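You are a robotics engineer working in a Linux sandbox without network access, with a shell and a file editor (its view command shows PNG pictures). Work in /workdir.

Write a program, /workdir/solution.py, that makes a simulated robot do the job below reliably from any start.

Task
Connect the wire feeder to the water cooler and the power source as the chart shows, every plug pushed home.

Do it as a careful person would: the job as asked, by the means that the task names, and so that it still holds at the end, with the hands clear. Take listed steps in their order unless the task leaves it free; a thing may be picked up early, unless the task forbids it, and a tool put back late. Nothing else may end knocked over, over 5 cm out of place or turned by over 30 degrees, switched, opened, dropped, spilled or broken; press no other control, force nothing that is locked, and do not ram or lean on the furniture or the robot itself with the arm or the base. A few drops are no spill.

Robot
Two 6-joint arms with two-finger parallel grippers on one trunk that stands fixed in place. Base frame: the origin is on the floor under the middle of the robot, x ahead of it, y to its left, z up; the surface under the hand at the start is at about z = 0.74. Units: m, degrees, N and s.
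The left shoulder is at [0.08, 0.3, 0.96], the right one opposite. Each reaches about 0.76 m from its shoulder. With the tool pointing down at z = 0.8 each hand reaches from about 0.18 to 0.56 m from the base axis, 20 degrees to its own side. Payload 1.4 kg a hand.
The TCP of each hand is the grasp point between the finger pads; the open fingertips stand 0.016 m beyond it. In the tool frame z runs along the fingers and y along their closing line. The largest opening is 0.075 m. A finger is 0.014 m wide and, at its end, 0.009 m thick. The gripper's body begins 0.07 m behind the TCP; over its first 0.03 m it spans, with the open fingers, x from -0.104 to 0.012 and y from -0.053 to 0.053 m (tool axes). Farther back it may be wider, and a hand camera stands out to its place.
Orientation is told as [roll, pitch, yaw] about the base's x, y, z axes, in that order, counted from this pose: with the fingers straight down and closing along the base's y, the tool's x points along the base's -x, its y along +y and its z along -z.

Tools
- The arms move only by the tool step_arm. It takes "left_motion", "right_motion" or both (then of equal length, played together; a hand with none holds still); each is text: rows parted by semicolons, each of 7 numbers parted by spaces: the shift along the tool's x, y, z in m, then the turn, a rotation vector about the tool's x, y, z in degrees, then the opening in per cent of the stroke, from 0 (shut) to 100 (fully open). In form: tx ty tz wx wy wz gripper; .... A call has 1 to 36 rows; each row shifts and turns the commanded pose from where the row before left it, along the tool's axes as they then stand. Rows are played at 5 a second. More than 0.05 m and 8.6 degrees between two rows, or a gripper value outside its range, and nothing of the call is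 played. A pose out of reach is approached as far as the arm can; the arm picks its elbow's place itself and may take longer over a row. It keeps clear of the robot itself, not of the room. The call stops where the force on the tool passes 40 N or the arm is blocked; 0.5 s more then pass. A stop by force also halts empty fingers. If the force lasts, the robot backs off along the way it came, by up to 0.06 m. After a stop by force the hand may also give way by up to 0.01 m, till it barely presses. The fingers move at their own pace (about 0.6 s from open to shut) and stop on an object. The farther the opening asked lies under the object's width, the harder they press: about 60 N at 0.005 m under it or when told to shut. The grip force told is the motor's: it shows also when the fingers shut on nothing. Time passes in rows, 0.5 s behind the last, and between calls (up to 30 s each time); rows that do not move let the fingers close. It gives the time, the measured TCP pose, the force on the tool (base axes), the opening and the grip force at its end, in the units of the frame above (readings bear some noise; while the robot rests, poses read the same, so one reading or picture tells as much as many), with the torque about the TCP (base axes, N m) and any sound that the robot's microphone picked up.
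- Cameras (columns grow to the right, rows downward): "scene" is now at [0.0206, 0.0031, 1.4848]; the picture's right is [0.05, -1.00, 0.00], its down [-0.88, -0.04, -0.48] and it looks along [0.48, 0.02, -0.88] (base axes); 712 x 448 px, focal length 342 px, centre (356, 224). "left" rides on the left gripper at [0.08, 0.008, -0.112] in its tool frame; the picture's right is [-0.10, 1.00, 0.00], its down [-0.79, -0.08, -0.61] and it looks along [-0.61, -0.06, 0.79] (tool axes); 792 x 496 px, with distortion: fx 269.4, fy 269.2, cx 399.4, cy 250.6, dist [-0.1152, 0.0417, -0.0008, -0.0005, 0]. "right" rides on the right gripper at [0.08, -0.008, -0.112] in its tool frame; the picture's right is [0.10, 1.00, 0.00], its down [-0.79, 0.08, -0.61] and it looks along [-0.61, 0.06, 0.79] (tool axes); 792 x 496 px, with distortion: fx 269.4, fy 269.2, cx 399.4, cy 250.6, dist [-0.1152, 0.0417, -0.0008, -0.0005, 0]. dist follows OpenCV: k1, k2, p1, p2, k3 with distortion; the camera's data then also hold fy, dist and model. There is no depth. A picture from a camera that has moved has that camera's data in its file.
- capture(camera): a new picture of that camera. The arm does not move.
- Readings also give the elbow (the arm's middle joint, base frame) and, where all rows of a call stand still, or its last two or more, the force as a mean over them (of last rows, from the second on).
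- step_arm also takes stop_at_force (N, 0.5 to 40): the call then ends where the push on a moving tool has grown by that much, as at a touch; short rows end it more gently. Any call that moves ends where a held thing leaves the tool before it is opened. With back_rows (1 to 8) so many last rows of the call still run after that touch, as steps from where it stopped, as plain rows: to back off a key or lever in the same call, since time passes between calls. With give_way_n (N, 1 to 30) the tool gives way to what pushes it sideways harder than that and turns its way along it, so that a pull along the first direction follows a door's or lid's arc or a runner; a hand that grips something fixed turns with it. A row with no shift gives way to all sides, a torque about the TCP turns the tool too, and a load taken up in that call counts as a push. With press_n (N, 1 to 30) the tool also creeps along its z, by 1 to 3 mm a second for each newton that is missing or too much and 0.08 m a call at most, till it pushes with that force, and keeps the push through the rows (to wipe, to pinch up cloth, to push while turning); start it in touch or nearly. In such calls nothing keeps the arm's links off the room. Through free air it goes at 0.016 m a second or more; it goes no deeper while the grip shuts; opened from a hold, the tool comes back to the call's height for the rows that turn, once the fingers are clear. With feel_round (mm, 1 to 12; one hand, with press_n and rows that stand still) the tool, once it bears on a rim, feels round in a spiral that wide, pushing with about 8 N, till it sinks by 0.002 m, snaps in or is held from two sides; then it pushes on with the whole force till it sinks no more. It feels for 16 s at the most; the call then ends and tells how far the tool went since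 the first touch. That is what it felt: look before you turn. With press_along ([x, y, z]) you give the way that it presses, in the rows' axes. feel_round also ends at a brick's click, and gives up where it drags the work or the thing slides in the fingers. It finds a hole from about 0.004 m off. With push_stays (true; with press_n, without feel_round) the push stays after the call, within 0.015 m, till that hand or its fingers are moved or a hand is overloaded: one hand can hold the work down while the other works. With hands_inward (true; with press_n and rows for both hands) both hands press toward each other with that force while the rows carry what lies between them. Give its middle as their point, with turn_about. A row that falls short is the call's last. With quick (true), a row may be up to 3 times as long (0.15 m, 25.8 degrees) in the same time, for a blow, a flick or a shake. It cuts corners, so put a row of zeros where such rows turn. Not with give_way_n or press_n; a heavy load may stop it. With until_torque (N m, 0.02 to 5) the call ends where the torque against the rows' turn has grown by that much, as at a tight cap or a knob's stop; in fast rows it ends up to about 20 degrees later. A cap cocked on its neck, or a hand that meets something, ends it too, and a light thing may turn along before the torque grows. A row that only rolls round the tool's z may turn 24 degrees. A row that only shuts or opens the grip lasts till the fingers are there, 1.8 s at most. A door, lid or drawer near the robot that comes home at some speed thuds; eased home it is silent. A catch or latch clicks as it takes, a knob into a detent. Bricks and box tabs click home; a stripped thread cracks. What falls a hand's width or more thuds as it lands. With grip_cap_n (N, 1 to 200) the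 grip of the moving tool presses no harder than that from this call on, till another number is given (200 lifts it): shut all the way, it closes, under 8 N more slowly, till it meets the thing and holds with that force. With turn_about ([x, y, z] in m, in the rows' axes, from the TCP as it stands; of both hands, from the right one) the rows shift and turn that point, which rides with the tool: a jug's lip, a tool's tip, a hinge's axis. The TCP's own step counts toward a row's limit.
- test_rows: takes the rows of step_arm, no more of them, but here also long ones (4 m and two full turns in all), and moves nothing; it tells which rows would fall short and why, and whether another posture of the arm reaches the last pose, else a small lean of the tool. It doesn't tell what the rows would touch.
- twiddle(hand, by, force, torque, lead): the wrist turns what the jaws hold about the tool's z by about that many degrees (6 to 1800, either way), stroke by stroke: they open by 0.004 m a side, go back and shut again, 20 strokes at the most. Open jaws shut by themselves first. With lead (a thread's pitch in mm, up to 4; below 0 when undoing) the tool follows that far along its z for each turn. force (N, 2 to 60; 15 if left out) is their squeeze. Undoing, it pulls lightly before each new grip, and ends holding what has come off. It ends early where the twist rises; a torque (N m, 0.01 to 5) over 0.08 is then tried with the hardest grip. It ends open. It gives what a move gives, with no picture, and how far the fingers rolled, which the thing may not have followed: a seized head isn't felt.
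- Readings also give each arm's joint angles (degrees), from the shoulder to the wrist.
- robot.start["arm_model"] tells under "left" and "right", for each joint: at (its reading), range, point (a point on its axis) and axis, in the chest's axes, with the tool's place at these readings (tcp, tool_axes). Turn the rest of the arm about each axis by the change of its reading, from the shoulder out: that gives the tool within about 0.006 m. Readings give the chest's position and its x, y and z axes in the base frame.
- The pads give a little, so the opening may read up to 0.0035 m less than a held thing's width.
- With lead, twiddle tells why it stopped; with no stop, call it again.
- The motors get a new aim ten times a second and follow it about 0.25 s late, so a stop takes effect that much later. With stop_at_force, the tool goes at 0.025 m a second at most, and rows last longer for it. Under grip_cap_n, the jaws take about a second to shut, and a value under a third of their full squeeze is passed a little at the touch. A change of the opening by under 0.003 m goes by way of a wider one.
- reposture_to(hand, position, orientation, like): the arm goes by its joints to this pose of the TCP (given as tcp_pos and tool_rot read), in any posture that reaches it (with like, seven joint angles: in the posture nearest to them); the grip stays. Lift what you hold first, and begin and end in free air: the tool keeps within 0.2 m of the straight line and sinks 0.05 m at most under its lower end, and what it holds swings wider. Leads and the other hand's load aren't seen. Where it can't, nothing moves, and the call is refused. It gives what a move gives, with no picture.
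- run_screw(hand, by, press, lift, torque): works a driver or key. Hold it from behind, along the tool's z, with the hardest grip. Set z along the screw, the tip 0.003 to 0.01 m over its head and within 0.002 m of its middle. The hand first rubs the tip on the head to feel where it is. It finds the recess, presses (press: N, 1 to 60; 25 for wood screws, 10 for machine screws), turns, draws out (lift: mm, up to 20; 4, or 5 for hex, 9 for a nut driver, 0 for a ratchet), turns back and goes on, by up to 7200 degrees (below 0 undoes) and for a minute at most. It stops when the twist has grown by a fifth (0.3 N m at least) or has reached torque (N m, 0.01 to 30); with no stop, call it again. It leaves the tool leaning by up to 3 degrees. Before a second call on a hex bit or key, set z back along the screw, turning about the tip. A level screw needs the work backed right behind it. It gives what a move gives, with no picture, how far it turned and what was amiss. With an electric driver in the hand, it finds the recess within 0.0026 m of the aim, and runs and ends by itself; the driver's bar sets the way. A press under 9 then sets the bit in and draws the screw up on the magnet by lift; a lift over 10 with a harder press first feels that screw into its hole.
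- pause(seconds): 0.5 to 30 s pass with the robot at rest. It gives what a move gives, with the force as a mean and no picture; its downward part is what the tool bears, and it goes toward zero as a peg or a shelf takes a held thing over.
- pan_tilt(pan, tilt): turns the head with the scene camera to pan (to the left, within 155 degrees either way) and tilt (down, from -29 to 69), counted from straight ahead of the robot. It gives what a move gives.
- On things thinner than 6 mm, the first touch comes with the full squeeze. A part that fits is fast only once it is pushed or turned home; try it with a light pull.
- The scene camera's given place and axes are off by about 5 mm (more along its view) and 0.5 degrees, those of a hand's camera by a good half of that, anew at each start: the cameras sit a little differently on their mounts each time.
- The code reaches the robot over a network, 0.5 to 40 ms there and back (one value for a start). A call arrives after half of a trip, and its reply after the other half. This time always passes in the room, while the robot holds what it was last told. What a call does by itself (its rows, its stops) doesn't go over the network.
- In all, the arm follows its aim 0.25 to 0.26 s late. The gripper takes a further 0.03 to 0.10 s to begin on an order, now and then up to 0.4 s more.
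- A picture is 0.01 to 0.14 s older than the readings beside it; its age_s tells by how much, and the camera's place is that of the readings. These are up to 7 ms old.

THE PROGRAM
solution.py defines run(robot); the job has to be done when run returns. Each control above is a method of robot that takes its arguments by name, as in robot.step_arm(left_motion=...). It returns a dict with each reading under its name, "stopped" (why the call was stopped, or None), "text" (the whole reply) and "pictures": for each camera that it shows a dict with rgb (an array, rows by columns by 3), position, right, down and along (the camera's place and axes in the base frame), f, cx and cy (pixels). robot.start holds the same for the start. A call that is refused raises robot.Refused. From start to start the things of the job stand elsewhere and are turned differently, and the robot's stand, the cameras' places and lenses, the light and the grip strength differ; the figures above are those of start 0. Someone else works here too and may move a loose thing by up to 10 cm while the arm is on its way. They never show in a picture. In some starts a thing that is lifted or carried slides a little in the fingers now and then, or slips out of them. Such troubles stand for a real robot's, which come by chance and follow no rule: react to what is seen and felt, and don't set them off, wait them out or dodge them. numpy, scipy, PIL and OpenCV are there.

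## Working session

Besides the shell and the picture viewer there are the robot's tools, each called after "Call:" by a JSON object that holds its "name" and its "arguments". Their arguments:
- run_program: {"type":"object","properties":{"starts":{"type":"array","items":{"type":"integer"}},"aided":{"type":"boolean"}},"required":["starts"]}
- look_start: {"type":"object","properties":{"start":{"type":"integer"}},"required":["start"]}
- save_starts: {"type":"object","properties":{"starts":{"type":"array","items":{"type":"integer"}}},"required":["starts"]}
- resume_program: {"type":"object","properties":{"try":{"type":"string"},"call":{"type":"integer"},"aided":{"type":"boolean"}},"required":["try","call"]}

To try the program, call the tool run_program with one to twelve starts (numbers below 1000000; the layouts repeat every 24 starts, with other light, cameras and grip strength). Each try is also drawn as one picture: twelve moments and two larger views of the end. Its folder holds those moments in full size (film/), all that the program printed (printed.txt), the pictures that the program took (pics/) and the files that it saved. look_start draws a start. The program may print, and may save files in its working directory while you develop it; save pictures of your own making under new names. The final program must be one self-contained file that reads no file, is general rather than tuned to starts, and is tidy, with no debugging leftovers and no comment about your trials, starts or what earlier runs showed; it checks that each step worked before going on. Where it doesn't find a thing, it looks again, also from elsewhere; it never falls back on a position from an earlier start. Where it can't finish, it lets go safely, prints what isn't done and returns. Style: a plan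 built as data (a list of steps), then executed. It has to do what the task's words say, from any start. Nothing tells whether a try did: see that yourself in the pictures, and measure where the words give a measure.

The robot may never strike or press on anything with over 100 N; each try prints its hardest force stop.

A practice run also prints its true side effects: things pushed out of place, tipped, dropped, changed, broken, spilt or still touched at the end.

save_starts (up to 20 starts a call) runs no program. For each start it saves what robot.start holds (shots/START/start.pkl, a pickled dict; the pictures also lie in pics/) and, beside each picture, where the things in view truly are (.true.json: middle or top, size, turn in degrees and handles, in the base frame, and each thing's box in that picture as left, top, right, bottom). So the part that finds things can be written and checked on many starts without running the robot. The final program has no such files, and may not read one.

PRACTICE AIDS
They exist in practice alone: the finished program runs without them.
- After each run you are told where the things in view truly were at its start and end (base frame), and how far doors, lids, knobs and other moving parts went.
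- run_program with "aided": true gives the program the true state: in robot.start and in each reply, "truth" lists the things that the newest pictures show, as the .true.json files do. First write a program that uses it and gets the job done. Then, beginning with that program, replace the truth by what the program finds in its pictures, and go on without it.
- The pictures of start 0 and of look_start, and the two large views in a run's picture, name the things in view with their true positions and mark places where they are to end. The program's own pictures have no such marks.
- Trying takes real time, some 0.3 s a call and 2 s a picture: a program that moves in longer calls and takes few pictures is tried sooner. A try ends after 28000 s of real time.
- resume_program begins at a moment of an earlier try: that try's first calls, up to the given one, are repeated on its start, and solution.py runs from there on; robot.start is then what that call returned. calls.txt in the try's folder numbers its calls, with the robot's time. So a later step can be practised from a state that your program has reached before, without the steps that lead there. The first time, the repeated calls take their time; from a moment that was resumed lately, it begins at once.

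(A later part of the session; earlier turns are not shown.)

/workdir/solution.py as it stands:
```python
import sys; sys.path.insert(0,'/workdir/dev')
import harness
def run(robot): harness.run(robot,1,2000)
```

```bash
cd /workdir; cat src/p7_job.py; cat dev/harness.py; cat dev/sm.py
```

```text
# ------------------------------------------------------------------------------ the job

STILL = level(0, 0, 0, 0)
TRIES = 7
PLUG_MATCH = 0.25
FEELS = 16
TOUCH, NUDGE, PUSHES = 4, 8, (13, 19, 25, 31)  # newtons


class Job:
    def __init__(self, robot):
        self.robot = robot
        self.body = Body(robot)
        mounts = {side: self.body.read[side].inverse() @ View(side, robot.start["pictures"][side]).read for side in SIDES}
        self.calibration = Calibration(self.body.read, mounts)
        self.drift = {side: STILL for side in SIDES}
        self.mounted = set()
        self.arms = []
        self.seated = []
        self.tried = []
        self.lay_outs = 0
        self.hold = None
        self.lifted = False
        self.way_out = {}

    # --- seeing

    def view(self, camera, picture=None):
        """A picture with its pose, its looks and the robot marked in it."""
        view = View(camera, picture or self.robot.capture(camera=camera)["pictures"][camera])
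        if camera in SIDES and camera not in self.mounted and self.body.opening[camera] > STROKE - 0.002:
            if self.calibration.fit_mount(view, STROKE):
                self.mounted.add(camera)
        view.pose = self.calibration.camera(view)
        view.mark_trunk()
        for side in SIDES:
            if side == camera:
                view.mark_hand(self.calibration.mount[side], self.body.opening[side])
            else:
                centres, radii = self.calibration.balls(side, self.joints(side), self.body.opening[side])
                view.mark_balls(centres, radii + 0.008)
        view.classify()
        return view

    def look(self, camera, picture=None, wide=False):
        """A picture that has also been used to correct the calibration."""
        view = self.view(camera, picture)
        if camera == "scene":
            view.shares = self.calibration.find_machines(view)
        view.anchored = self.calibration.update(view, view.robot, wide)
        if camera in SIDES and not view.anchored:
            view.anchored = self.calibration.update(view, view.robot, wide=True)
        if camera in SIDES:
            self.drift[camera] = view.pose @ self.calibration.camera(view).inverse()
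        return view

    def bench(self, camera):
        return Bench(self.look(camera), self.calibration, self.seated)

    def lookout(self, side, wanted):
        """The pose with room for an arm that comes nearest to the wanted (back, left, heading, lean) at the feeder."""
        places = grid(np.arange(0.1, 0.25, 0.03), np.arange(-0.48, 0.49, 0.04), wanted[2] + np.arange(-40, 41, 20) * DEG,
                      np.array([10, 28, 47]) * DEG)
        back, left, heading, lean = places.T
        spots = self.calibration.panel("feeder") @ level(-back, left, 0.11 - 0.06 * lean, heading)
        tools = Pose(spots.at, tool_axes(spots.heading, lean))
        gap = self.room(side).clearance_at(tools, STROKE)
        merit = np.minimum(gap, 0.035) - np.abs(places - wanted) @ [0.05, 0.02, 0.01, 0.01]
        best = np.argmax(np.where(gap > 0.02, merit, -1))
        return (tools[best], merit[best]) if gap[best] > 0.02 else (None, -1)

    def benches(self):
        """The bench as the head sees it, then as a hand sees it toward either end."""
        yield self.bench("scene")
        for way in (1, -1):
            lookouts = {side: self.lookout(side, (0.17, -0.05 * way, 90 * DEG * way, 28 * DEG)) for side in self.arms}
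            side = max(lookouts, key=lambda side: lookouts[side][1])
            if lookouts[side][0] is not None:
                self.go(side, lookouts[side][0])
                bench = self.bench(side)
                self.park(side)
                yield bench

    # --- moving

    def joints(self, side):
        return self.calibration.true_joints(side, self.body.read[side])

    def tool(self, side):
        return self.drift[side] @ self.calibration.true_tool(side, self.body.read[side])

    def as_read(self, side, tool):
        read = self.calibration.read_tool(side, self.drift[side].inverse() @ tool)
        if np.isnan(read.at).any():
            raise Setback(f"a place is out of the {side} arm's reach")
        return read

    def room(self, side):
        return Room(side, self.calibration, self.body, self.seated)

    def go(self, side, goal):
        """Takes an arm by a clear way to a tool pose or to joint angles."""
        if isinstance(goal, Pose):
            goal = self.calibration.joints(side, goal)
        if np.isnan(goal).any():
            raise Setback(f"a place is out of the {side} arm's reach")
        tip = tether = None
        if self.hold is not None and self.hold.side == side:
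            tip, tether = None if self.hold.place else nominal_plug(self.hold.lead).at, self.hold.tether
        route = self.room(side).route(self.joints(side), goal, max(self.body.opening[side], self.body.grip[side]), tip, tether)
        self.drift[side] = STILL
        self.body.move(side, forward(side, self.calibration.read_joints(side, route)), rest=1)
        if np.linalg.norm(self.body.read[side].at - self.body.aim[side].at) > 0.03:
            raise Setback(f"the {side} arm fell short")

    def glide(self, side, *tools, pace=0.5, rest=0):
        self.body.move(side, [self.as_read(side, tool) for tool in tools], pace=pace, rest=rest)

    def settle(self, side, tool, within=0.0007):
        """Glides to a pose, and makes up for what the soft joints leave short."""
        for _ in range(3):
            self.glide(side, tool, rest=1)
            if not within < np.linalg.norm(self.tool(side).at - tool.at) < 0.008:
                break

    def park(self, side):
        missing = PARKED - self.calibration.read_joints(side, self.joints(side))
        if np.abs(missing).max() > 6 * DEG:
            self.go(side, self.joints(side) + missing)

    def loaded(self, side, tool, point, force):
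        """The command that keeps the soft wrist at a pose while a point on the tool pushes with a force."""
        q = backward(side, self.as_read(side, tool))
        places = forward(side, q + 1e-5 * np.vstack([np.zeros(6), np.eye(6)])).points([point])[:, 0]
        torque = (places[1:] - places[0]) / 1e-5 @ force
        return forward(side, q + torque / JOINT_STIFFNESS)

    # --- choosing what to take

    def anchor(self, colour):
        """Where the cable leaves the lead's seated plug, if there is one."""
        for machine in (machine for seated, machine in self.seated if seated == colour):
            lead = LEADS[colour]
            return self.calibration.socket(machine, colour).points([(lead.pin - lead.length, 0, 0)])[0]
        return None

    def free_ends(self, bench, colour, machine):
        """The sightings of the end that is to go into this machine and of the far end; None for one not in view."""
        lead, anchor = LEADS[colour], self.anchor(colour)
        ends = [bench.sighting(lead, plug, match) for plug, match in bench.plugs(lead) if match > PLUG_MATCH]
        ends = sorted((end for end in ends if end.credit > PLUG_MATCH - 0.1), key=lambda end: -end.credit)
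        if anchor is not None:
            ends = [end for end in ends if np.linalg.norm(end.plug.at - anchor) < CABLE_LENGTH + lead.length + 0.01]
            ends = ends or sorted(bench.lost_ends(lead), key=lambda end: -np.linalg.norm(end.plug.at - anchor))
            return (ends[0] if ends else None), None
        if len(ends) < 2:
            ends += [lost for lost in bench.lost_ends(lead) if all(np.linalg.norm(lost.plug.at - end.plug.at) > 0.2 for end in ends)]
        way = onward(self.calibration, colour, machine) * self.calibration.panel(machine).axes[:, 1]
        if len(ends) == 1:
            return (None, ends[0]) if (ends[0].plug.at - ends[0].spine.at[-1]) @ way > 0 else (ends[0], None)
        return sorted(ends[:2], key=lambda end: end.plug.at @ way) or (None, None)

    def is_laid_out(self, far_end, colour, machine):
        """Whether the far plug lies where it can stay while the near one goes into this machine."""
        rest = resting_curve(self.calibration, colour, machine, CABLE_LENGTH + LEADS[colour].length)
        ahead, aside, _ = (rest.inverse() @ far_end.plug).at
        return ahead > -0.1 and abs(aside) < 0.07

    def best_hold(self, holds, rooms, takers):
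        """The best of the holds, shunning those like one that has been tried; or None."""
        def merit(hold):
            alike = [tried for tried in self.tried if (tried.colour, tried.side, bool(tried.place)) == (hold.colour, hold.side, bool(hold.place))
                     and np.linalg.norm(tried.spine.at - hold.spine.at) < 0.025]
            return hold.merit - 0.008 * len(alike) ** 2

        kinds = set()
        for hold in sorted(holds, key=merit, reverse=True):
            if not hold.place:
                return hold
            kind = hold.side, hold.spine.ahead @ hold.sighting.plug.ahead > 0, hold.lean > 10 * DEG
            if kind not in kinds:
                kinds.add(kind)
                place = best_place(hold, rooms, takers or list(rooms))
                if place:
                    return replace(hold, place=place)
        return None

    def choose_hold(self, colour, machine):
        """The next hold on the way to getting a plug of this lead into this machine."""
        lead, anchor, far_machine = LEADS[colour], self.anchor(colour), other_machine(colour, machine)
        for bench in self.benches():
            rooms = {side: self.room(side) for side in self.arms}
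            sockets = {name: self.calibration.socket(name, colour) for name in (machine, far_machine)}
            takers = {name: [side for side in rooms if plugging_pose(rooms[side], lead, socket, nominal_plug(lead))[1] > ENOUGH_ROOM]
                      for name, socket in sockets.items()}
            if not takers[machine]:
                raise Setback("no arm has room at the socket")
            near_end, far_end = self.free_ends(bench, colour, machine)
            hold = None
            if far_end and self.lay_outs < 2 and not self.is_laid_out(far_end, colour, machine):
                holds = [hold for room in rooms.values() for hold in moving_holds(room, colour, far_end, None, machine)]
                hold = self.best_hold(holds, rooms, takers[far_machine])
                self.lay_outs += 1
            if near_end and not hold:
                holds = [hold for room in rooms.values()
                         for hold in moving_holds(room, colour, near_end, anchor, anchor is not None and far_machine)]
                if near_end.match > 0:
                    holds += [hold for side in takers[machine] for hold in ready_holds(rooms[side], colour, near_end, sockets[machine], anchor)]
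                hold = self.best_hold(holds, rooms, takers[machine])
            if hold:
                self.tried.append(hold)
                return hold
        raise Setback("its end is not in view and in reach")

    # --- handling leads

    def aim_again(self, hold):
        """The hold, corrected sideways by a look from close behind."""
        bench, lead = self.bench(hold.side), hold.lead
        if hold.behind > lead.length:
            spine, match = bench.cable_near(lead, hold.spine)
        else:
            plug, match = bench.plug_near(lead, hold.sighting.plug)
            spine = plug @ hold.sighting.plug.inverse() @ hold.spine
        if match > PLUG_MATCH:
            spine = spine.moved((spine.inverse() @ hold.spine).at[0] * spine.ahead)
            if room_to_grasp(self.room(hold.side), spine, hold.radius, hold.lean, hold.roll) > -0.001:
                return replace(hold, spine=spine)
        if bench.shows("wood", hold.spine.points(grid(np.linspace(-0.01, 0.02, 7), [0], [0]))).mean() > 0:
            raise Setback("it is not where it was seen")
        return hold

    def touch_down(self, side, tool, above):
        self.way_out[side] = above
        self.glide(side, tool.toward(above, 0.8), tool.toward(above, 0.35), rest=1)
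        self.glide(side, tool, pace=0.1)

    def pick_up(self, hold):
        """Lifts a lead. Returns where its plug then lies in the tool's frame."""
        side = hold.side
        self.body.grip[side] = open_for(hold.radius)
        self.go(side, hold.tools_at(hold.spine)[1])
        hold = self.aim_again(hold)
        self.touch_down(side, *hold.tools_at(hold.spine))
        self.hold = hold
        self.body.set_grip(side, 0)
        if not -0.0045 < self.body.opening[side] - 2 * hold.radius < 0.002:
            raise Setback("the fingers did not close on it alone")
        held = self.tool(side).inverse() @ hold.spine @ Pose(np.array([hold.behind, 0, 0]), spin(0, hold.roll))
        pitch = np.arctan2(held.ahead[0], held.ahead[2])
        self.lifted = True
        self.glide(side, self.way_out.pop(side))
        return Pose(held.at * [1, 0, 1], spin(1, pitch - np.pi / 2))

    def lay_down(self, spine):
        side = self.hold.side
        tool, above = self.hold.tools_at(spine)
        self.back_away()
        self.go(side, above)
        self.lifted = False
        self.touch_down(side, tool.toward(above, 0.06), above)

    def plug_in(self, machine, held):
        """Takes the held plug to its socket and pushes it home."""
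        side, colour, lead = self.hold.side, self.hold.colour, self.hold.lead

        def mouth_now():
            return plugging_pose(self.room(side), lead, self.calibration.socket(machine, colour), held)[0]

        mouth = mouth_now()
        self.go(side, mouth.moved(0.008 * UP - 0.028 * mouth.ahead) @ held.inverse())
        if not self.look(side).anchored:
            print(f"The {colour} lead: the hand's camera does not make out the panel; going by feel")
        mouth = mouth_now()
        self.way_out[side] = mouth.moved(-0.03 * mouth.ahead) @ held.inverse()
        self.push_home(side, lead, mouth, held)
        self.seated.append((colour, machine))
        self.lifted = False
        self.way_out[side] = self.tool(side).moved(0.035 * mouth.axes[:, 2] - 0.02 * mouth.ahead)

    def push_home(self, side, lead, mouth, held):
        """Feels for the socket with the plug's tip and pushes the plug in till it clicks."""
        frame = level(*mouth.at, mouth.heading)
        deeper = np.array([0.002, 0, 0])

        def tool_at(place):
            return mouth.moved(frame.axes @ place) @ held.inverse()

        def press(place, force):
            """Aims the tip at a place in the socket's frame, bearing on with a force. Returns where it gets to."""
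            self.body.play(side, [self.loaded(side, tool_at(place + wind_up), held.at, force * mouth.ahead) @ lag], pace=0.12)
            return (frame.inverse() @ self.tool(side) @ held).at

        # The rim beside the hole tells how far the plug stands out of the fingers.
        beside = 0.008 * mouth.axes[:, 1] @ frame.axes
        self.settle(side, tool_at(beside - 7 * deeper))
        lag, wind_up = self.body.read[side].inverse() @ self.body.aim[side], np.zeros(3)
        for depth in np.arange(-0.007, 0.0141, 0.0035):
            tip = press(beside + [depth, 0, 0], TOUCH)
            if tip[0] < depth - 0.0015:
                break
        else:
            raise Setback("the plug has slid in the fingers")
        face = tip[0]

        spots = MM * grid([0], np.arange(-7, 7.1, 0.5), np.arange(-8, 9.1, 0.5))
        chance = (1 + np.square((spots - 0.0005 * UP) / 0.0045).sum(1)) ** -3
        for _ in range(FEELS):
            aim = spots[np.argmax(chance)] + [face, 0, 0] + deeper
            tip = touched = press(aim, TOUCH)
            wind_up += (aim - tip) * [0, 1, 1]
            last = face = min(face, tip[0])
            while last + 0.0007 < tip[0] < face + 0.005:
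                last, tip = tip[0], press(tip + deeper, NUDGE)
            if tip[0] >= face + 0.005:
                break
            near = np.square(spots - tip)[:, 1:].sum(1)
            chance *= 1 - 0.9 * np.exp(-near / 0.0015 ** 2)
            if touched[0] > face + 0.0007:
                chance *= 0.1 + np.exp(-near / 0.0025 ** 2)
        else:
            press(tip - 3 * deeper, 0)
            raise Setback("the plug did not find the socket")

        entry = tip
        for force in PUSHES:
            if "snap" not in self.body.heard:
                tip = press([tip[0], *entry[1:]] + deeper, force)
        if "snap" in self.body.heard:
            press(tip, 0)
            return
        for pull in (4, 10, 16, 22):
            if tip[0] > face:
                tip = press(tip - 3 * deeper, -pull)
        raise Setback("the plug did not click home")

    def back_away(self):
        while self.way_out:
            self.glide(*self.way_out.popitem())

    def let_go(self):
        """Opens the fingers, backs away and parks both arms."""
        hold, self.hold, self.lifted = self.hold, None, False
        if hold is not None:
            self.body.set_grip(hold.side, min(STROKE, max(open_for(hold.radius), self.body.opening[hold.side] + 0.008)))
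        self.back_away()
        for side in SIDES:
            self.park(side)

    def clear_hands(self):
        """Puts back what is still held, lets go and parks, in spite of setbacks."""
        for _ in range(4):
            try:
                if self.lifted and self.body.opening[self.hold.side] > 0.004:
                    self.lifted = False
                    self.lay_down(self.hold.spine)
                self.let_go()
                return
            except Setback as setback:
                print(f"Clearing the hands: {setback}")

    # --- the steps

    def get_bearings(self):
        """Finds the machines, and the errors of the cameras and of the arms."""
        pictures = self.robot.start["pictures"]
        self.look("scene", pictures["scene"])
        self.arms = [side for side in SIDES if self.look(side, pictures[side], wide=True).anchored]
        self.clear_hands()
        self.look("scene")
        for side in SIDES:
            tool, _ = self.lookout(side, (0.1, 0.12 * SIDES[side], 0, 47 * DEG))
            try:
                if tool is not None:
                    self.go(side, tool)
                    if self.look(side, wide=True).anchored and side not in self.arms:
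                        self.arms.append(side)
            except Setback as setback:
                print(f"Looking at the panels: {setback}")
            self.clear_hands()

    def connect(self, colour, machine):
        """Brings a plug of this lead into its socket in this machine, unless one sits there."""
        self.tried, self.lay_outs = [], 0
        for _ in range(TRIES):
            if (colour, machine) in self.seated:
                return
            try:
                hold = self.choose_hold(colour, machine)
                held = self.pick_up(hold)
                if hold.place:
                    self.lay_down(hold.place)
                else:
                    self.plug_in(machine, held)
            except Setback as setback:
                print(f"The {colour} lead at the {machine}: {setback}")
            self.clear_hands()

    def report(self):
        for colour, ends in CHART.items():
            for machine, label in ends:
                if (colour, machine) not in self.seated:
                    print(f"Not done: the {colour} lead is not in {label} of the {machine}.")


def make_plan():
    """Each lead goes into the feeder first, which leaves its other end on the outer side. A second round makes good what is missing."""
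    connections = [("connect", colour, machine) for colour, ends in CHART.items() for machine, _ in ends]
    return [("get_bearings",), *connections, *connections, ("report",)]


def run(robot):
    job = Job(robot)
    for action, *details in make_plan():
        getattr(job, action)(*details)
"""dev harness: logs calls, snapshots the job; solution.py sets options and calls run"""
import sys,pickle,time,copy,functools,traceback,io,builtins
sys.path.insert(0,'/workdir/dev')
import sol; from sol import *
np.set_printoptions(precision=4,suppress=True,linewidth=200)
class Proxy:
    def __init__(s,robot,n=0):
        s.r=robot; s.start=robot.start; s.Refused=robot.Refused; s.n=n; s.log=[]; s.last=robot.start; s.truth=robot.start.get('truth')
    def __getattr__(s,name):
        if name.startswith('__'): raise AttributeError(name)
        def call(**kw):
            r=getattr(s.r,name)(**kw); s.n+=1
            if 'time_s' in r: s.last=r
            if 'truth' in r and name=='capture': s.truth=r['truth']
            s.log.append((s.n,name,kw,{k:v for k,v in r.items() if k!='pictures'}))
            for l in r['text'].split('\n'):
                if l and not l.startswith(('left_','right_','time_s','chest','head','truth','left joints','right joints','picture','stops so')) and name!='capture': say('   |',l[:120])
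            return r
        return call
P=None; LOG=[None]; FAIL=[]
def say(*a):
    if LOG[0] is None: LOG[0]=open('log.txt','w')
    print(f'[{P.n} {P.last["time_s"]:.0f}s]',*a,file=LOG[0],flush=True)
def told(*a): say('!!',*a); FAIL.append(a)
class Pk(pickle.Pickler):
    def persistent_id(s,o):
        if o is P: return 'robot'
        if isinstance(o,(Bench,View)): return 'none'
class Un(pickle.Unpickler):
    def persistent_load(s,i): return P if i=='robot' else None
def snap(job,tag,extra=None):
    with open(f'snap_{P.n:03d}_{tag}.pkl','wb') as f: Pk(f).dump((job,extra))
def load(f): return Un(open(f,'rb')).load()
def wrap(cls,name,before=None,after=None):
    f=getattr(cls,name)
    def g(self,*a,**k):
        if before: before(self,*a,**k)
        r=f(self,*a,**k)
        if after: after(self,r,*a,**k)
        return r
    setattr(cls,name,g)
def tplug(colour,near):
    c=[t for t in (P.truth or []) if t['name']==colour+' plug' and 'centre' in t]
    return min(c,key=lambda t:np.linalg.norm(np.array(t['centre'])-near)) if c else None
def cmp(colour,plug):
    c=plug.at-plug.ahead*LEADS[colour].length/2; t=tplug(colour,c)
    return '' if t is None else "T(%.0f %.1f %.1f)"%tuple((np.array(t['centre'])-c)@plug.axes*1e3)+f" tilt {t['tilt']}"
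def fr(p):
    q=JOB[0].calibration.panel('feeder').inverse()@p; return f'{-q.at[0]*100:.0f}/{q.at[1]*100:+.0f}@{q.heading/DEG:.0f}'
def hs(h): return f"{h.side[0].upper()} {fr(h.spine)}{' MOVE '+fr(h.place) if h.place else ''} s{h.behind*1e3:.0f} l{h.lean/DEG:.0f} r{h.roll/DEG:.0f} m{h.merit*1e3:.0f} match {h.sighting.match:.2f}"
VERB=[0]
def hooks():
    sol.print=told
    wrap(Job,'choose_hold',after=lambda j,h,*a:say('hold',hs(h),cmp(h.colour,h.sighting.plug)))
    wrap(Job,'aim_again',after=lambda j,h,h0:say('aimed' if h is not h0 else 'BLIND',np.round((h0.spine.inverse()@h.spine).at[:2]*1e3,1),f'{(h.spine.heading-h0.spine.heading)/DEG:.1f}',cmp(h.colour,h.spine@level(h.behind,0,0,0)) if not h.place else ''))
    def grip(b,r,side,o):
        if o==0:
            j=JOB[0]; e=j.hold.tools_at(j.hold.spine)[0].inverse()@j.tool(side); say('shut',b.opening[side],'F',b.force[side],'tool err',np.round((j.tool(side).at-j.hold.tools_at(j.hold.spine)[0].at)@j.hold.spine.axes*1e3,1),np.round(turn_vector(e.axes)/DEG,1))
    wrap(Body,'set_grip',after=grip)
    def lk(j,v,cam,*a,**k):
        if cam!='scene':
            d=j.drift[cam]; t=j.calibration.true_tool(cam,j.body.read[cam])
            if VERB[0]>1 or not v.anchored: say('look',cam,v.anchored,'drift',np.round(((d@t).at-t.at)*1e3,1),np.round(turn_vector(d.axes)/DEG,2),np.round(j.calibration.state[Calibration.SLOTS[cam]][:6]/DEG,1))
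        elif not v.anchored or min(v.shares)<0.5: say('look scene',v.anchored,np.round(v.shares,2))
        snap(j,'look',(cam,v.pose))
    wrap(Job,'look',after=lk)
    def ph(j,side,lead,mouth,held): snap(j,'push',(side,lead,mouth,held)); PUSH[:]=[side,mouth,held]; say('push roll',round(np.arcsin(mouth.axes[2,1])/DEG),'held',np.round((nominal_plug(lead,j.hold.roll).inverse()@held).at*1e3,1),cmp(j.hold.colour,j.tool(side)@held))
    def done(*a):
        if TIPS: say('   tips',''.join(TIPS))
        PUSH.clear(); TIPS.clear()
    wrap(Job,'push_home',before=ph,after=done)
    def pl(b,r,side,*a,**k):
        if PUSH and JOB[0].hold is not None and (VERB[0] or b.heard):
            t=PUSH[1].inverse()@JOB[0].tool(side)@PUSH[2]; TIPS.append('(%.1f %.1f %.1f %.0fN)'%(*((JOB[0].tool(side)@PUSH[2]).at-PUSH[1].at)@spin(2,PUSH[1].heading)*1e3,-b.force[side]@PUSH[1].ahead))
    wrap(Body,'play',after=pl)
    wrap(Job,'clear_hands',before=done)
    wrap(Job,'get_bearings',after=lambda j,r:say('arms',j.arms,'mounted',j.mounted))
    def cn(j,colour,m):
        if (colour,m) not in j.seated: say('==',colour,m,f'real {time.time()-T0:.0f}')
    def ch(j,colour,m):
        snap(j,'step',(colour,m))
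        if time.time()-T0>LIMIT[0]: raise TimeoutError
    wrap(Job,'choose_hold',before=ch)
    wrap(Job,'connect',before=cn)
    wrap(Job,'__init__',after=lambda j,*a:JOB.__setitem__(0,j))
JOB=[None];TIPS=[];PUSH=[];T0=time.time();LIMIT=[1e9]
def start(robot,resume=None,verbose=0):
    global P
    VERB[0]=verbose; hooks()
    P=Proxy(robot,int(resume.split('snap_')[1].split('_')[0]) if resume else 0)
    if resume: JOB[0],extra=load(resume); return JOB[0],extra
    return None,None
def judge(job):
    P.capture(camera='scene'); out=[]
    for colour,lead in LEADS.items():
        for m,_ in CHART[colour]:
            s=job.calibration.socket(m,colour); c=s.at+s.ahead*(lead.pin-lead.length/2); t=tplug(colour,c)
            e=None if t is None else (np.array(t['centre'])-c)@s.axes*1e3
            ok=e is not None and np.abs(e).max()<5; say('end',colour,m,(colour,m) in job.seated,None if e is None else e.round(1))
            if not ok or (colour,m) not in job.seated: out.append(colour+'/'+m[0])
    return out
def run(robot,verbose=1,limit=1200):
    LIMIT[0]=limit; start(robot,None,verbose)
    try: sol.run(P)
    except TimeoutError: print('TIMEOUT')
    except Exception: traceback.print_exc(file=LOG[0]); print(traceback.format_exc()[-400:])
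    finally:
        miss=judge(JOB[0]) if P.truth else '?'; print('seated',len(JOB[0].seated),'missing',miss,'setbacks',len(FAIL),f'real {time.time()-T0:.0f} cpu {time.process_time():.0f}'); finish()
def finish(): pickle.dump(P.log,open('log.pkl','wb'))
"""compact log: sm.py run [from_call [to_call]]"""
import sys,re,glob
for d in sorted(glob.glob('/workdir/runs/'+sys.argv[1])):
    lo=int(sys.argv[2]) if len(sys.argv)>2 else 0; hi=int(sys.argv[3]) if len(sys.argv)>3 else 1e9
    print('#####',d.split('/')[-1],end=''); 
    for l in open(d+'/log.txt'):
        m=re.match(r'\[(\d+) (\d+)s\] (.*)',l)
        if not m: print('\n',l.rstrip()[:150],end=''); continue
        n,t,s=int(m[1]),m[2],m[3].strip()
        if not lo<=n<=hi: continue
        if s.startswith('=='): w=s.split(); print(f'\n{w[1]}/{w[2][0]} {t}s:',end='')
        elif s.startswith('hold'): print(f' [{n}]',re.sub(r' m-?\d+ match| l4[678]| s(53|50|62)\b| r0| l0','',s[5:].split(' T(')[0]).replace('MOVE ','>'),end='')
        elif s.startswith('BLIND'): print(' blind',end='')
        elif s.startswith('shut'):
            z=float(re.search(r'tool err \[([^\]]*)\]',s)[1].split()[2])
            if z>3.5: print(f' high{z:.0f}',end='')
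        elif s.startswith('!!'): print(' !!',s.split(': ',1)[-1].replace('the force on the tool passed its limit at','').replace('stopped: stopped in','')[:48].split('(the')[0]+';',end='')
        elif s.startswith('push'): r=s.split()[2]; print(f' push{n}'+(f' roll{r}' if r!='0' else ''),end='')
        elif s.startswith('tips'): print(f' x{s.count("(")}',end='')
        elif s.startswith('| heard'): print(' '+s[9:].upper().replace('SNAP','ok'),end='')
        elif 'out of reach' in s: print(' SHORT',end='')
    print()
```

```bash
cd /workdir; python3 dev/sm.py '019_start1'; python3 dev/sm.py '019_start2';python3 dev/sm.py '019_start9'; python3 dev/sm.py '019_start10'; ls runs | tail -30
```

```text
##### 019_start1
blue/f 22s: [10] L 8/+37@91 >13/+51@90 s28 l20 r-30 0.56 !! the left arm  row 5 (left hand):  46 N ; [17] L 8/+32@100 >13/+44@90 s80 r-30 0.55 [30] L 11/+2@-89 r7 0.43 push38 ok x17
blue/c 103s: [59] L 21/+46@87 0.58 !! the left arm  row 1 (left hand):  40 N ; [68] L 21/+46@86 0.61 push76 ok x20
red/f 165s: [100] L 17/+19@-80 >15/+36@-90 s128 0.28 [113] L 17/-1@-96 0.56 high8 push121 ok x21
red/c 232s: [146] L 26/+38@101 r15 0.76 high4 push154 ok x25
green/f 282s: [183] R 14/+10@84 0.32 high9 !! the right arm  row 6 (right hand): the held thin; [193] R 18/+12@94 0.44 push201 roll5 !! the plug did not find the socket; x26 [235] R 17/+12@103 0.65 push243 !! the plug did not click home; x31 [282] R 20/-35@-96 >15/-38@-90 s28 0.63 [295] R 16/+9@108 0.44 push303 !! the plug did not click home; x20 [331] R 22/-38@-104 >15/-38@-90 s28 0.70 [344] L 15/+4@-77 >16/-3@-77 s104 0.68 high12 !! the fingers did not close on it alone;
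green/p 549s: [353] R 6/-33@-67 r30 0.79 !! the right arm  row 5 (right hand):  47 N ; [360] R 6/-33@-66 r30 0.80 !! the right arm  row 5 (right hand):  47 N ; [367] R 7/-30@118 >13/-30@118 s92 l-20 r-15 0.78 [380] R 12/-34@-72 0.68 push388 roll-45 ok x17
grey/f 648s: [409] R 26/-29@-93 >13/-46@-75 s28 0.51 !! the right arm  row 5 (right hand):  46 N ; [416] R 25/-23@-104 >13/-43@-90 s86 0.51 [429] R 24/-1@100 r7 0.61 high8 push437 ok x23
grey/p 742s: [464] R 19/-40@-77 r-7 0.56 push472 roll-5 ok x20
black/f 787s: [496] R 30/-25@-94 >17/-53@-90 s34 r-15 0.76 [509] R 25/-3@101 0.67 high5 !! the right arm fell short; THUD, THUD [526] R 32/+10@95 r30 0.44 blind !! the fingers did not close on it alone; !! its end is not in view and in reach; !! its end is not in view and in reach;
##### 019_start2
blue/f 22s: [10] L 2/+35@98 >13/+44@90 s80 r-30 0.68 [23] L 4/+4@-64 r15 0.68 push31 ok x22
blue/c 92s: [57] L 16/+47@79 0.71 push65 roll-50 !! the plug did not find the socket; x24 [97] L 16/+47@79 0.70 push105 ok x15
red/f 186s: [124] L 11/+36@83 >15/+43@90 s28 0.77 [137] L 16/-4@-93 0.77 push145 ok x16
red/c 250s: [165] L 18/+39@83 r7 0.82 push173 ok x17
green/f 292s: [194] R 12/+6@94 r-7 0.31 high7 !! the fingers did not close on it alone; [203] R 8/+6@81 r-15 0.44 !! the fingers did not close on it alone; [212] R 4/+6@67 r-30 0.64 !! the right arm  row 3 (right hand):  40 N ; [219] R 4/+6@68 r-30 0.54 !! the right arm  row 5 (right hand):  56 N ; [225] L 5/+1@-99 >12/+2@-99 s104 r15 0.54 blind [238] R 12/+6@72 0.64 high14 push246 !! the plug did not find the socket; x32 [286] L 9/+10@-108 >11/+10@-108 s28 l-20 0.49 high20 !! the fingers did not close on it alone; !! the left arm fell short;
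green/p 473s: [296] L 8/+9@-113 >12/+17@-96 s28 r15 0.60 high8 !! the fingers did not close on it alone; [305] R 8/+7@67 >12/+16@84 s44 l40 r-15 0.63 blind POP [318] R 15/-31@-91 0.84 push326 ok x15
grey/f 558s: [345] R 20/-38@-96 >13/-46@-90 s28 0.75 [358] R 21/+2@94 r-7 0.39 high10 push366 ok x23
grey/p 633s: [393] R 17/-39@-75 r7 0.73 high4 push401 roll-5 ok x19
black/f 676s: [424] R 24/-26@-92 >15/-53@-90 s34 0.85 [437] R 20/-3@101 0.50 !! the right arm  row 5 (right hand):  42 N ; [444] R 20/-3@101 0.51 high6 push452 roll45 ok x17
black/p 762s: [473] R 27/-11@-4 >15/-28@90 s106 l-20 0.00 high7 [486] R 27/-16@11 >15/-28@90 s106 l-20 0.00 high16 [499] R 24/-17@21 >15/-26@105 s142 l-20 0.00 high6 [512] R 20/-14@11 >15/-21@90 s178 0.00 !! the right arm  row 4 (right hand): the held thin; [526] R 15/-14@11 >15/-11@85 s238 l20 0.00 high4 !! the right arm  row 2 (right hand):  47 N ; !! the right arm  row 3 (right hand):  49 N ; [537] R 27/-16@11 >15/-26@90 s106 l-20 0.00
##### 019_start9
blue/f 22s: [10] L 6/+1@-87 r15 0.55 push18 roll-40 ok x14
blue/c 63s: [36] L 14/+47@72 0.62 push44 ok x14
red/f 101s: [62] L 20/+34@104 >13/+46@90 s28 0.78 [75] L 15/-1@-94 0.76 push83 ok x15
red/c 164s: [102] L 28/+4@2 >13/+25@-90 s80 l-20 0.00 high5 [115] L 26/+37@96 r30 0.78 high5 push123 ok x20
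green/f 244s: [147] L 11/+5@-93 >14/+2@-93 s80 0.00 blind high9 !! the fingers did not close on it alone; [156] R 14/+6@100 0.33 high16 !! the fingers did not close on it alone; POP [165] R 16/+6@96 0.77 push173 roll5 ok x17
green/p 327s: [194] R 20/-29@-65 0.80 high6 !! the right arm  row 1 (right hand): the held thin; [204] R 20/-29@-66 0.88 high7 push212 !! the plug did not find the socket; x21 [241] R 22/-31@-77 0.80 high7 push249 !! the plug did not find the socket; x23 [280] R 22/-32@-82 0.80 high7 push288 !! the plug did not find the socket; x22 [318] R 23/-33@-84 0.78 high7 push326 ok x22
grey/f 528s: [352] R 24/-32@-85 >18/-39@-90 s98 0.26 [365] R 22/+2@89 r-7 0.29 high11 push373 ok x21
grey/p 598s: [398] R 22/-38@-86 r7 0.65 push406 roll-5 ok x23
black/f 642s: [433] R 27/-35@-97 >15/-53@-90 s34 0.88 [446] R 23/-3@106 0.89 high4 push454 roll45 !! the plug did not click home; x21 THUD, THUD !! its end is not in view and in reach; !! its end is not in view and in reach; !! its end is not in view and in reach; !! its end is not in view and in reach; !! its end is not in view and in reach;
black/p 853s: !! its end is not in view and in reach; !! its end is not in view and in reach; !! its end is not in view and in reach; !! its end is not in view and in reach; !! its end is not in view and in reach; !! its end is not in view and in reach;
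##### 019_start10
blue/f 22s: [10] L 4/-3@-105 >13/+41@-90 s128 r30 0.44 !! the fingers did not close on it alone; [19] L 4/-7@-105 >13/+38@-90 s164 l20 r30 0.64 [32] R 15/+13@95 >15/+8@95 s176 0.00 [45] L 14/-0@-91 0.45 high5 push53 roll-45 !! the plug did not find the socket; x24 [85] L 11/+1@-71 0.51 high8 push93 roll-45 ok x16
blue/c 186s: [113] L 31/+11@-0 >13/+34@-90 s80 l-20 0.00 [126] L 32/+20@-5 >13/+36@-90 s80 l-20 0.00 [139] L 31/+23@-10 >13/+36@-90 s80 l-20 0.00 !! the fingers did not close on it alone; [148] L 29/+22@-15 >13/+36@-90 s116 l-20 0.00 [161] L 19/+48@85 0.55 push169 ok x17
red/f 327s: [190] L 14/+25@80 >13/+46@90 s28 0.68 [203] L 24/+0@-113 0.75 high7 push211 !! the plug did not find the socket; x35 [254] L 24/+0@-113 0.77 high8 push262 !! the plug did not find the socket; x24 [294] R 24/-1@71 >14/+6@86 s44 0.81 high6 [307] L 14/+6@-83 0.33 push315 ok x17
red/c 529s: [336] L 19/+40@87 0.72 push344 ok x19
green/f 575s: [367] R 3/-35@-79 >13/-40@-90 s28 l-20 r15 0.61 [380] R 17/+6@103 0.50 high6 push388 roll5 ok x14
green/p 641s: [406] R 22/-33@-80 0.76 THUD high10 !! the fingers did not close on it alone; [415] R 21/-34@-80 0.69 push423 ok x18
grey/f 702s: [445] R 11/-27@-76 >13/-46@-90 s28 l20 0.63 [458] R 18/+2@95 r7 0.65 push466 ok x16
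grey/p 770s: [486] R 17/-40@-76 r-7 0.64 push494 roll-5 ok x20
black/f 812s: [518] R 24/-43@-89 >15/-53@-90 s34 0.72 [531] R 21/-3@103 0.67 push539 roll15 !! the plug did not click home; x20 THUD, THUD, THUD !! its end is not in view and in reach; !! its end is not in view and in reach; [584] R 29/+5@95 0.44 !! the right arm  row 6 (right hand):  43 N ;
013_start1
014_start1
014_start2
014_start3
014_start4
015_start1
015_start2
015_start3
015_start4
015_start5
015_start7
016_start7
017_start1
017_start4
017_start5
017_start7
018_start1
018_start13
018_start2
018_start5
018_start7
018_start9
019_start1
019_start10
019_start2
019_start22
019_start3
019_start5
019_start7
019_start9
```

```bash
cd /workdir; cat src/p4_leads.py; cat dev/last.py
```

```text
# ------------------------------------------------------------------------------ plugs and cables

SPINE_STEP = 0.012


def parts_met(lead, plugs, origin, rays):
    """For each plug pose (at its tip, x ahead) and each ray, the part that it meets first, or -1."""
    start = apply(np.swapaxes(plugs.axes, -1, -2), origin - plugs.at).astype(np.float32)
    ox, oy, oz = start.T[..., None]
    dx, dy, dz = np.moveaxis((np.swapaxes(plugs.axes, -1, -2) @ rays.T).astype(np.float32), 1, 0)
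    square = dy * dy + dz * dz
    closest = -(oy * dy + oz * dz) / square
    miss = (oy * dz - oz * dy) ** 2 / square
    nearest, met = np.full(dx.shape, np.inf, np.float32), np.full(dx.shape, -1)
    for index, (front, back, first, last, _) in enumerate(lead.parts):
        half = np.sqrt(np.maximum((((first + last) / 2 * MM) ** 2 - miss) / square, 0))
        a, b = (-front * MM - ox) / dx, (-back * MM - ox) / dx
        enter = np.maximum(closest - half, np.minimum(a, b))
        hit = (enter < np.minimum(closest + half, np.maximum(a, b))) & (enter < nearest)
        nearest, met = np.where(hit, enter, nearest), np.where(hit, index, met)
    return met


def fit_plug(view, evidence, lead, pose_at, spread, firmness=0.0):
    """Fits a plug's shape, posed by pose_at(x), to the picture. Returns its pose and a match from -1 to 1."""
    guess = pose_at(np.zeros((1, len(spread))))[0]
    room = lead.radius + 2 * spread[1] + 0.002
    uv, _ = view.project(guess.points(grid((-lead.length - 0.016, 0.008), (-room, room), (-room, room))))
    near = np.zeros(view.robot.shape, np.uint8)
    fill_hull(near, uv)
    rows, columns = np.nonzero(near)
    if len(rows) < 20:
        return guess, 0.0
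    pick = RANDOM.integers(len(rows), size=2500)
    uv = np.column_stack([columns[pick], rows[pick]]) + RANDOM.uniform(-0.5, 0.5, (len(pick), 2))
    rays = view.rays_at(uv)
    gains = np.array([sample(evidence[part[4]], uv) for part in lead.parts] + [np.zeros(len(uv))])
    area = max(1, (parts_met(lead, guess[None], view.pose.at, rays) >= 0).sum())

    def match(x):
        met = parts_met(lead, pose_at(x), view.pose.at, rays)
        return 2 * gains[met, np.arange(len(uv))].sum(1) / area

    best, _ = climb(lambda x: match(x) - firmness * np.square(x / spread).sum(1), np.zeros(len(spread)), spread,
                    rounds=8, keep=5, brood=14)
    return pose_at(best[None])[0], float(match(best[None])[0])


def plug_probes(lead):
    """(behind the tip, to the side, toward the camera, weight) of test points on and round a plug, by look."""
    probes = {part[4]: [] for part in lead.parts}
    for front, back, first, last, look in lead.parts:
        radius, body = (first + last) / 2 * MM, first * MM > 0.9 * lead.radius and look == lead.look
        for behind in np.linspace(front + 3, back - 3, 4 if body else 2) * MM:
            probes[look].append((behind, 0, radius, 1 if body else 1.5))
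            for way in (-1, 1):
                if body:
                    probes[look].append((behind, way * 0.65 * radius, 0.75 * radius, 1))
                    probes[look].append((behind, way * (radius + 0.004), 0, -0.5))
                elif look == lead.look or front == 0:
                    probes[lead.look].append((behind, way * (radius + 0.005), 0, -0.5))
    probes[lead.look].append((-0.006, 0, 0, -1))
    return {look: np.array(points) for look, points in probes.items()}


@dataclass
class Sighting:
    """One end of a lead: poses along it from the plug's tip backward, and which of them were seen."""
    plug: Pose
    match: float
    spine: Pose
    behind: np.ndarray
    shown: np.ndarray
    bench: "Bench" = field(repr=False)

    @property
    def credit(self):
        """The match, less something where no cable shows right behind the plug."""
        return self.match - 0.3 * (1 - self.shown[self.behind > 0.085][:8].mean())


class Bench:
    """What one picture shows of the bench top."""

    def __init__(self, view, calibration, seated=()):
        self.view = view
        rays = view.rays(2)
        reach = (TABLE + 0.015 - view.pose.at[2]) / np.minimum(rays[..., 2], -1e-3)
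        cooler = calibration.panel("cooler")
        zones = Box(cooler, (-0.40, -0.98, -0.1), (-0.02, WALL, 0.1)), Box(cooler, (-0.1, -0.76, -0.1), (0.16, WALL, 0.1))
        hidden = np.all([zone.distance(view.pose.at + rays * reach[..., None]) > 0 for zone in zones], 0)
        for box in calibration.boxes(seated):
            hidden |= box.hit_by(view.pose.at, rays) < reach
        self.hidden = (view.enlarged(hidden) | view.robot) > 0
        self.evidence = view.evidence(self.hidden, 0.5)

    def shows(self, look, points):
        """From -1 to 1: whether these points have that look; 0 where they cannot be seen."""
        uv, inside = self.view.project(points)
        return 2 * sample(self.evidence[look], uv) * inside

    def spill(self, look, points):
        """From 0 to 1: whether that look, or one like it, goes on at these points beside a lead."""
        return sample(self.view.looks["neutral" if look in ("dark", "light") else look], self.view.project(points)[0])

    def spots(self, look, height, radius, count):
        """Places on the bench, the thickest patches of that look first."""
        rows, columns = np.nonzero(self.evidence[look] > 0.1)
        if len(rows) == 0:
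            return np.zeros((0, 3))
        pick = RANDOM.permutation(len(rows))[:20000]
        rays = self.view.rays_at(np.column_stack([columns[pick], rows[pick]]))
        points = self.view.pose.at + rays * ((height - self.view.pose.at[2]) / np.minimum(rays[:, 2:], -1e-3))
        points = points[np.unique(np.rint(points / 0.005), axis=0, return_index=True)[1]]
        ring = spin(2, np.arange(8) * np.pi / 4)[..., 0]
        inner, outer = (self.shows(look, points[:, None] + k * radius * ring).mean(1) for k in (0.7, 3))
        return points[np.argsort(0.6 * outer - inner)[:count]]

    def plugs(self, lead):
        """The plugs of this lead that lie in view, as (pose, match), the best first."""
        height, probes = TABLE + lead.radius, plug_probes(lead)
        middle = np.array([-next(part[0] + part[1] for part in lead.parts if part[4] == lead.look) / 2 * MM, 0, 0])

        def pose_at(x):
            return level(x[:, 0], x[:, 1], height, x[:, 2]) @ Pose(-middle, np.eye(3))

        def score(x):
            plugs = pose_at(x)
            aside = unit(np.cross(plugs.ahead, self.view.pose.at - plugs.at))
            frames = Pose(plugs.at, np.stack([-plugs.ahead, aside, np.cross(aside, plugs.ahead)], -1))
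            return sum(self.shows(look, frames.points(at[:, :3])) @ at[:, 3] for look, at in probes.items())

        spots = self.spots(lead.look, height, lead.radius, 300)
        starts = np.array([(x, y, heading) for x, y, _ in spots for heading in np.arange(20) * np.pi / 10])
        marks = score(starts) if len(starts) else np.zeros(0)
        found = []
        while len(found) < 3 and (marks > 0).any():
            close = np.linalg.norm(starts[:, :2] - starts[np.argmax(marks), :2], axis=1) < 0.03
            x, _ = climb(score, starts[close], [0.003, 0.003, 6 * DEG], rounds=5)
            marks[close | (np.linalg.norm(starts[:, :2] - x[:2], axis=1) < 0.03)] = -1
            plug, match = fit_plug(self.view, self.evidence, lead, lambda d: pose_at(x + d),
                                   np.array([0.002, 0.002, 3 * DEG]), 0.001)
            flanks = grid(-lead.length * np.array([0.1, 0.4, 0.7, 1]), np.array([-1, 1]) * (lead.radius + 0.01), [0])
            found.append((plug, match - self.spill(lead.look, plug.points(flanks)).mean()))
        found.sort(key=lambda plug: -plug[1])
        middles = [plug.points([middle])[0] for plug, _ in found]
        return [found[i] for i in range(len(found))
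                if all(np.linalg.norm(middles[i] - better) > 0.035 for better in middles[:i])]

    def trace(self, lead, start, length):
        """Follows a cable along the x of the start pose. Returns poses along it and how well each shows."""
        height, side = TABLE + lead.cable_radius, lead.cable_radius + 0.007
        paths = np.array([[[start.at[0], start.at[1], start.heading, 0, 0]]])
        marks = np.zeros(1)
        bends = np.arange(-4, 5) * 5 * DEG
        for _ in range(round(length / SPINE_STEP)):
            parent, bend = np.repeat(np.arange(len(paths)), len(bends)), np.tile(bends, len(paths))
            x, y, heading, last_bend, _ = paths[parent, -1].T
            heading = heading + bend
            step = level(x + SPINE_STEP * np.cos(heading), y + SPINE_STEP * np.sin(heading), height, heading)
            shown = self.shows(lead.look, step.points([(-0.006, 0, 0), (0, 0.002, 0), (0, -0.002, 0)])).mean(1)
            spill = self.spill(lead.look, step.points([(0, side, 0), (0, -side, 0)])).max(1)
            shown = np.where(shown > 0, shown * (1 - 0.9 * spill), np.maximum(shown, -0.5))
            marks = marks[parent] + shown - 2 * bend ** 2 - 2 * (bend - last_bend) ** 2
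            paths = np.concatenate([paths[parent], np.column_stack([step.at[:, :2], heading, bend, shown])[:, None]], 1)
            order = np.argsort(-marks)
            cells = np.rint(paths[order, -1, :3] / [0.003, 0.003, 8 * DEG])
            keep = order[np.sort(np.unique(cells, axis=0, return_index=True)[1])[:120]]
            paths, marks = paths[keep], marks[keep]
        x, y, heading, _, shown = paths[0, 1:].T
        return level(x, y, height, heading), shown

    def sighting(self, lead, plug, match):
        """A plug in view with the cable behind it."""
        rear = plug @ level(-lead.length, 0, 0, np.pi)
        cable, shown = self.trace(lead, rear, CABLE_LENGTH)
        on_plug = np.arange(lead.pin + 0.014, lead.length - 0.004, 0.008)
        spine = level(*np.vstack([plug.at - on_plug[:, None] * plug.ahead, cable.at]).T,
                      np.r_[np.full(len(on_plug), plug.heading), cable.heading + np.pi])
        behind = np.r_[on_plug, lead.length + SPINE_STEP * np.arange(1, len(shown) + 1)]
        return Sighting(plug, match, spine, behind, np.r_[np.ones(len(on_plug)), shown] > 0.3, self)

    def lost_ends(self, lead):
        """Where a cable in view passes out of sight, each taken as an end with its plug just beyond."""
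        spots = self.spots(lead.look, TABLE + lead.cable_radius, lead.cable_radius, 300)
        if len(spots) < 10:
            return []
        index, heading = grid(np.arange(len(spots)), np.arange(18) * np.pi / 18).T
        seeds = level(*spots[index.astype(int)].T, heading)
        shown = self.shows(lead.look, seeds.points(grid(np.arange(-0.03, 0.031, 0.006), (-0.011, 0, 0.011), [0])))
        seed = seeds[np.argmax(shown.reshape(len(index), -1, 3).mean(1) @ [-0.5, 1, -0.5])]
        ends = []
        for way in (0, np.pi):
            cable, shown = self.trace(lead, seed @ level(0, 0, 0, way), CABLE_LENGTH)
            last = np.argmax(np.cumsum(shown - 0.15))
            end = self.sighting(lead, cable[last] @ level(lead.length + 0.01, 0, 0, 0), 0.0)
            end.shown &= end.behind > lead.length
            if end.shown.sum() > 6:
                ends.append(end)
        return ends

    def plug_near(self, lead, plug):
        """The plug that lies about where it is expected, and its match."""
        middle = level(lead.length / 2, 0, 0, 0)
        return fit_plug(self.view, self.evidence, lead, lambda x: plug @ middle.inverse() @ level(x[:, 0], x[:, 1], 0, x[:, 2]) @ middle,
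                        np.array([0.006, 0.006, 4 * DEG]), 0.01)

    def cable_near(self, lead, pose):
        """The stretch of cable that lies nearest to where it is expected, and how well it shows."""
        along = np.linspace(-0.025, 0.025, 9)

        def pose_at(x):
            return pose @ level(0, x[:, 0], 0, x[:, 1])

        def score(x):
            stretch = pose_at(x)
            on = self.shows(lead.look, stretch.points(grid(along, np.array([-0.7, 0, 0.7]) * lead.cable_radius, [0])))
            beside = self.spill(lead.look, stretch.points(grid(along, np.array([-2, 2]) * lead.cable_radius, [0])))
            return on.mean(1) - beside.mean(1) - 4 * np.abs(x[:, 0])

        x, shown = climb(score, grid(np.arange(-0.03, 0.031, 0.002), np.arange(-24, 25, 8) * DEG), [0.001, 3 * DEG], 4)
        return pose_at(x[None])[0], shown

    def clutter(self, lead, poses, radius):
        """From 0 to 1: how much of other leads lies where the fingers would come down beside these poses."""
        aside = (np.asarray(radius)[..., None] + [0.005, 0.010])[..., None] * [-1, 1]
        local = np.stack(np.broadcast_arrays(np.array([-0.006, 0.002, 0.01])[:, None, None], aside[..., None, :, :], 0), -1)
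        points = poses.points(local.reshape(local.shape[:-4] + (-1, 3)))
        points[..., 2] = TABLE + 0.006
        looks = {other.look for other in LEADS.values()} - {lead.look}
        return np.minimum(3 * np.max([self.shows(look, points) for look in looks], 0).clip(0).mean(-1), 1)


import sys,glob,os
from PIL import Image, ImageDraw
# last scene picture(s) of runs:  last.py cols scale run[:k]...
c=int(sys.argv[1]); sc=float(sys.argv[2]); ims=[]
for a in sys.argv[3:]:
    run,_,ks=a.partition(':'); d=glob.glob(f'/workdir/runs/{run}')[0]
    F=sorted(glob.glob(d+'/pics/*scene.png'),key=lambda f:int(os.path.basename(f).split('_')[0]))
    for k in (range(2,len(F)) if ks=='all' else [int(k) for k in (ks or '-1').split(',')]):
        im=Image.open(F[k]).convert('RGB').crop((130,110,600,390)); im=im.resize((int(im.width*sc),int(im.height*sc)),Image.BICUBIC); ImageDraw.Draw(im).text((3,3),f'{run} {k} {os.path.basename(F[k])[:4]}',fill=(255,255,0)); ims.append(im)
W,H=ims[0].size; g=Image.new('RGB',(W*c,H*((len(ims)+c-1)//c)))
for i,im in enumerate(ims): g.paste(im,(W*(i%c),H*(i//c)))
g.save('/workdir/dev/g.png')
```

```bash
cd /workdir; python3 dev/last.py 4 1.0 '019_start1:all'; ls runs/019_start1 runs/019_start1/film; tail -5 runs/019_start1/printed.txt
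```

```text
runs/019_start1:
calls.txt
film
film.png
log.pkl
log.txt
pics
printed.txt
snap_000_look.pkl
snap_003_look.pkl
snap_005_look.pkl
snap_008_look.pkl
snap_009_step.pkl
snap_010_look.pkl
snap_012_look.pkl
snap_016_step.pkl
snap_017_look.pkl
snap_019_look.pkl
snap_029_step.pkl
snap_030_look.pkl
snap_032_look.pkl
snap_038_look.pkl
snap_038_push.pkl
snap_058_step.pkl
snap_059_look.pkl
snap_061_look.pkl
snap_067_step.pkl
snap_068_look.pkl
snap_070_look.pkl
snap_076_look.pkl
snap_076_push.pkl
snap_099_step.pkl
snap_100_look.pkl
snap_102_look.pkl
snap_112_step.pkl
snap_113_look.pkl
snap_115_look.pkl
snap_121_look.pkl
snap_121_push.pkl
snap_145_step.pkl
snap_146_look.pkl
snap_148_look.pkl
snap_154_look.pkl
snap_154_push.pkl
snap_182_step.pkl
snap_183_look.pkl
snap_185_look.pkl
snap_192_step.pkl
snap_193_look.pkl
snap_195_look.pkl
snap_201_look.pkl
snap_201_push.pkl
snap_234_step.pkl
snap_235_look.pkl
snap_237_look.pkl
snap_243_look.pkl
snap_243_push.pkl
snap_281_step.pkl
snap_282_look.pkl
snap_284_look.pkl
snap_294_step.pkl
snap_295_look.pkl
snap_297_look.pkl
snap_303_look.pkl
snap_303_push.pkl
snap_330_step.pkl
snap_331_look.pkl
snap_333_look.pkl
snap_343_step.pkl
snap_344_look.pkl
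snap_346_look.pkl
snap_352_step.pkl
snap_353_look.pkl
snap_355_look.pkl
snap_359_step.pkl
snap_360_look.pkl
snap_362_look.pkl
snap_366_step.pkl
snap_367_look.pkl
snap_369_look.pkl
snap_379_step.pkl
snap_380_look.pkl
snap_382_look.pkl
snap_388_look.pkl
snap_388_push.pkl
snap_408_step.pkl
snap_409_look.pkl
snap_411_look.pkl
snap_415_step.pkl
snap_416_look.pkl
snap_418_look.pkl
snap_428_step.pkl
snap_429_look.pkl
snap_431_look.pkl
snap_437_look.pkl
snap_437_push.pkl
snap_463_step.pkl
snap_464_look.pkl
snap_466_look.pkl
snap_472_look.pkl
snap_472_push.pkl
snap_495_step.pkl
snap_496_look.pkl
snap_498_look.pkl
snap_508_step.pkl
snap_509_look.pkl
snap_511_look.pkl
snap_522_step.pkl
snap_523_look.pkl
snap_525_look.pkl
snap_528_look.pkl
snap_534_step.pkl
snap_535_look.pkl
snap_537_look.pkl
snap_540_look.pkl
snap_541_step.pkl
snap_542_look.pkl
snap_544_look.pkl
snap_547_look.pkl
snap_548_step.pkl
solution.py

runs/019_start1/film:
00_0s.png
01_39s.png
02_103s.png
03_161s.png
04_232s.png
05_394s.png
06_444s.png
07_566s.png
08_648s.png
09_742s.png
10_908s.png
11_933s.png
TIMEOUT
seated 7 missing ['red/f', 'green/f', 'black/f', 'black/p'] setbacks 14 real 2011 cpu 198
```

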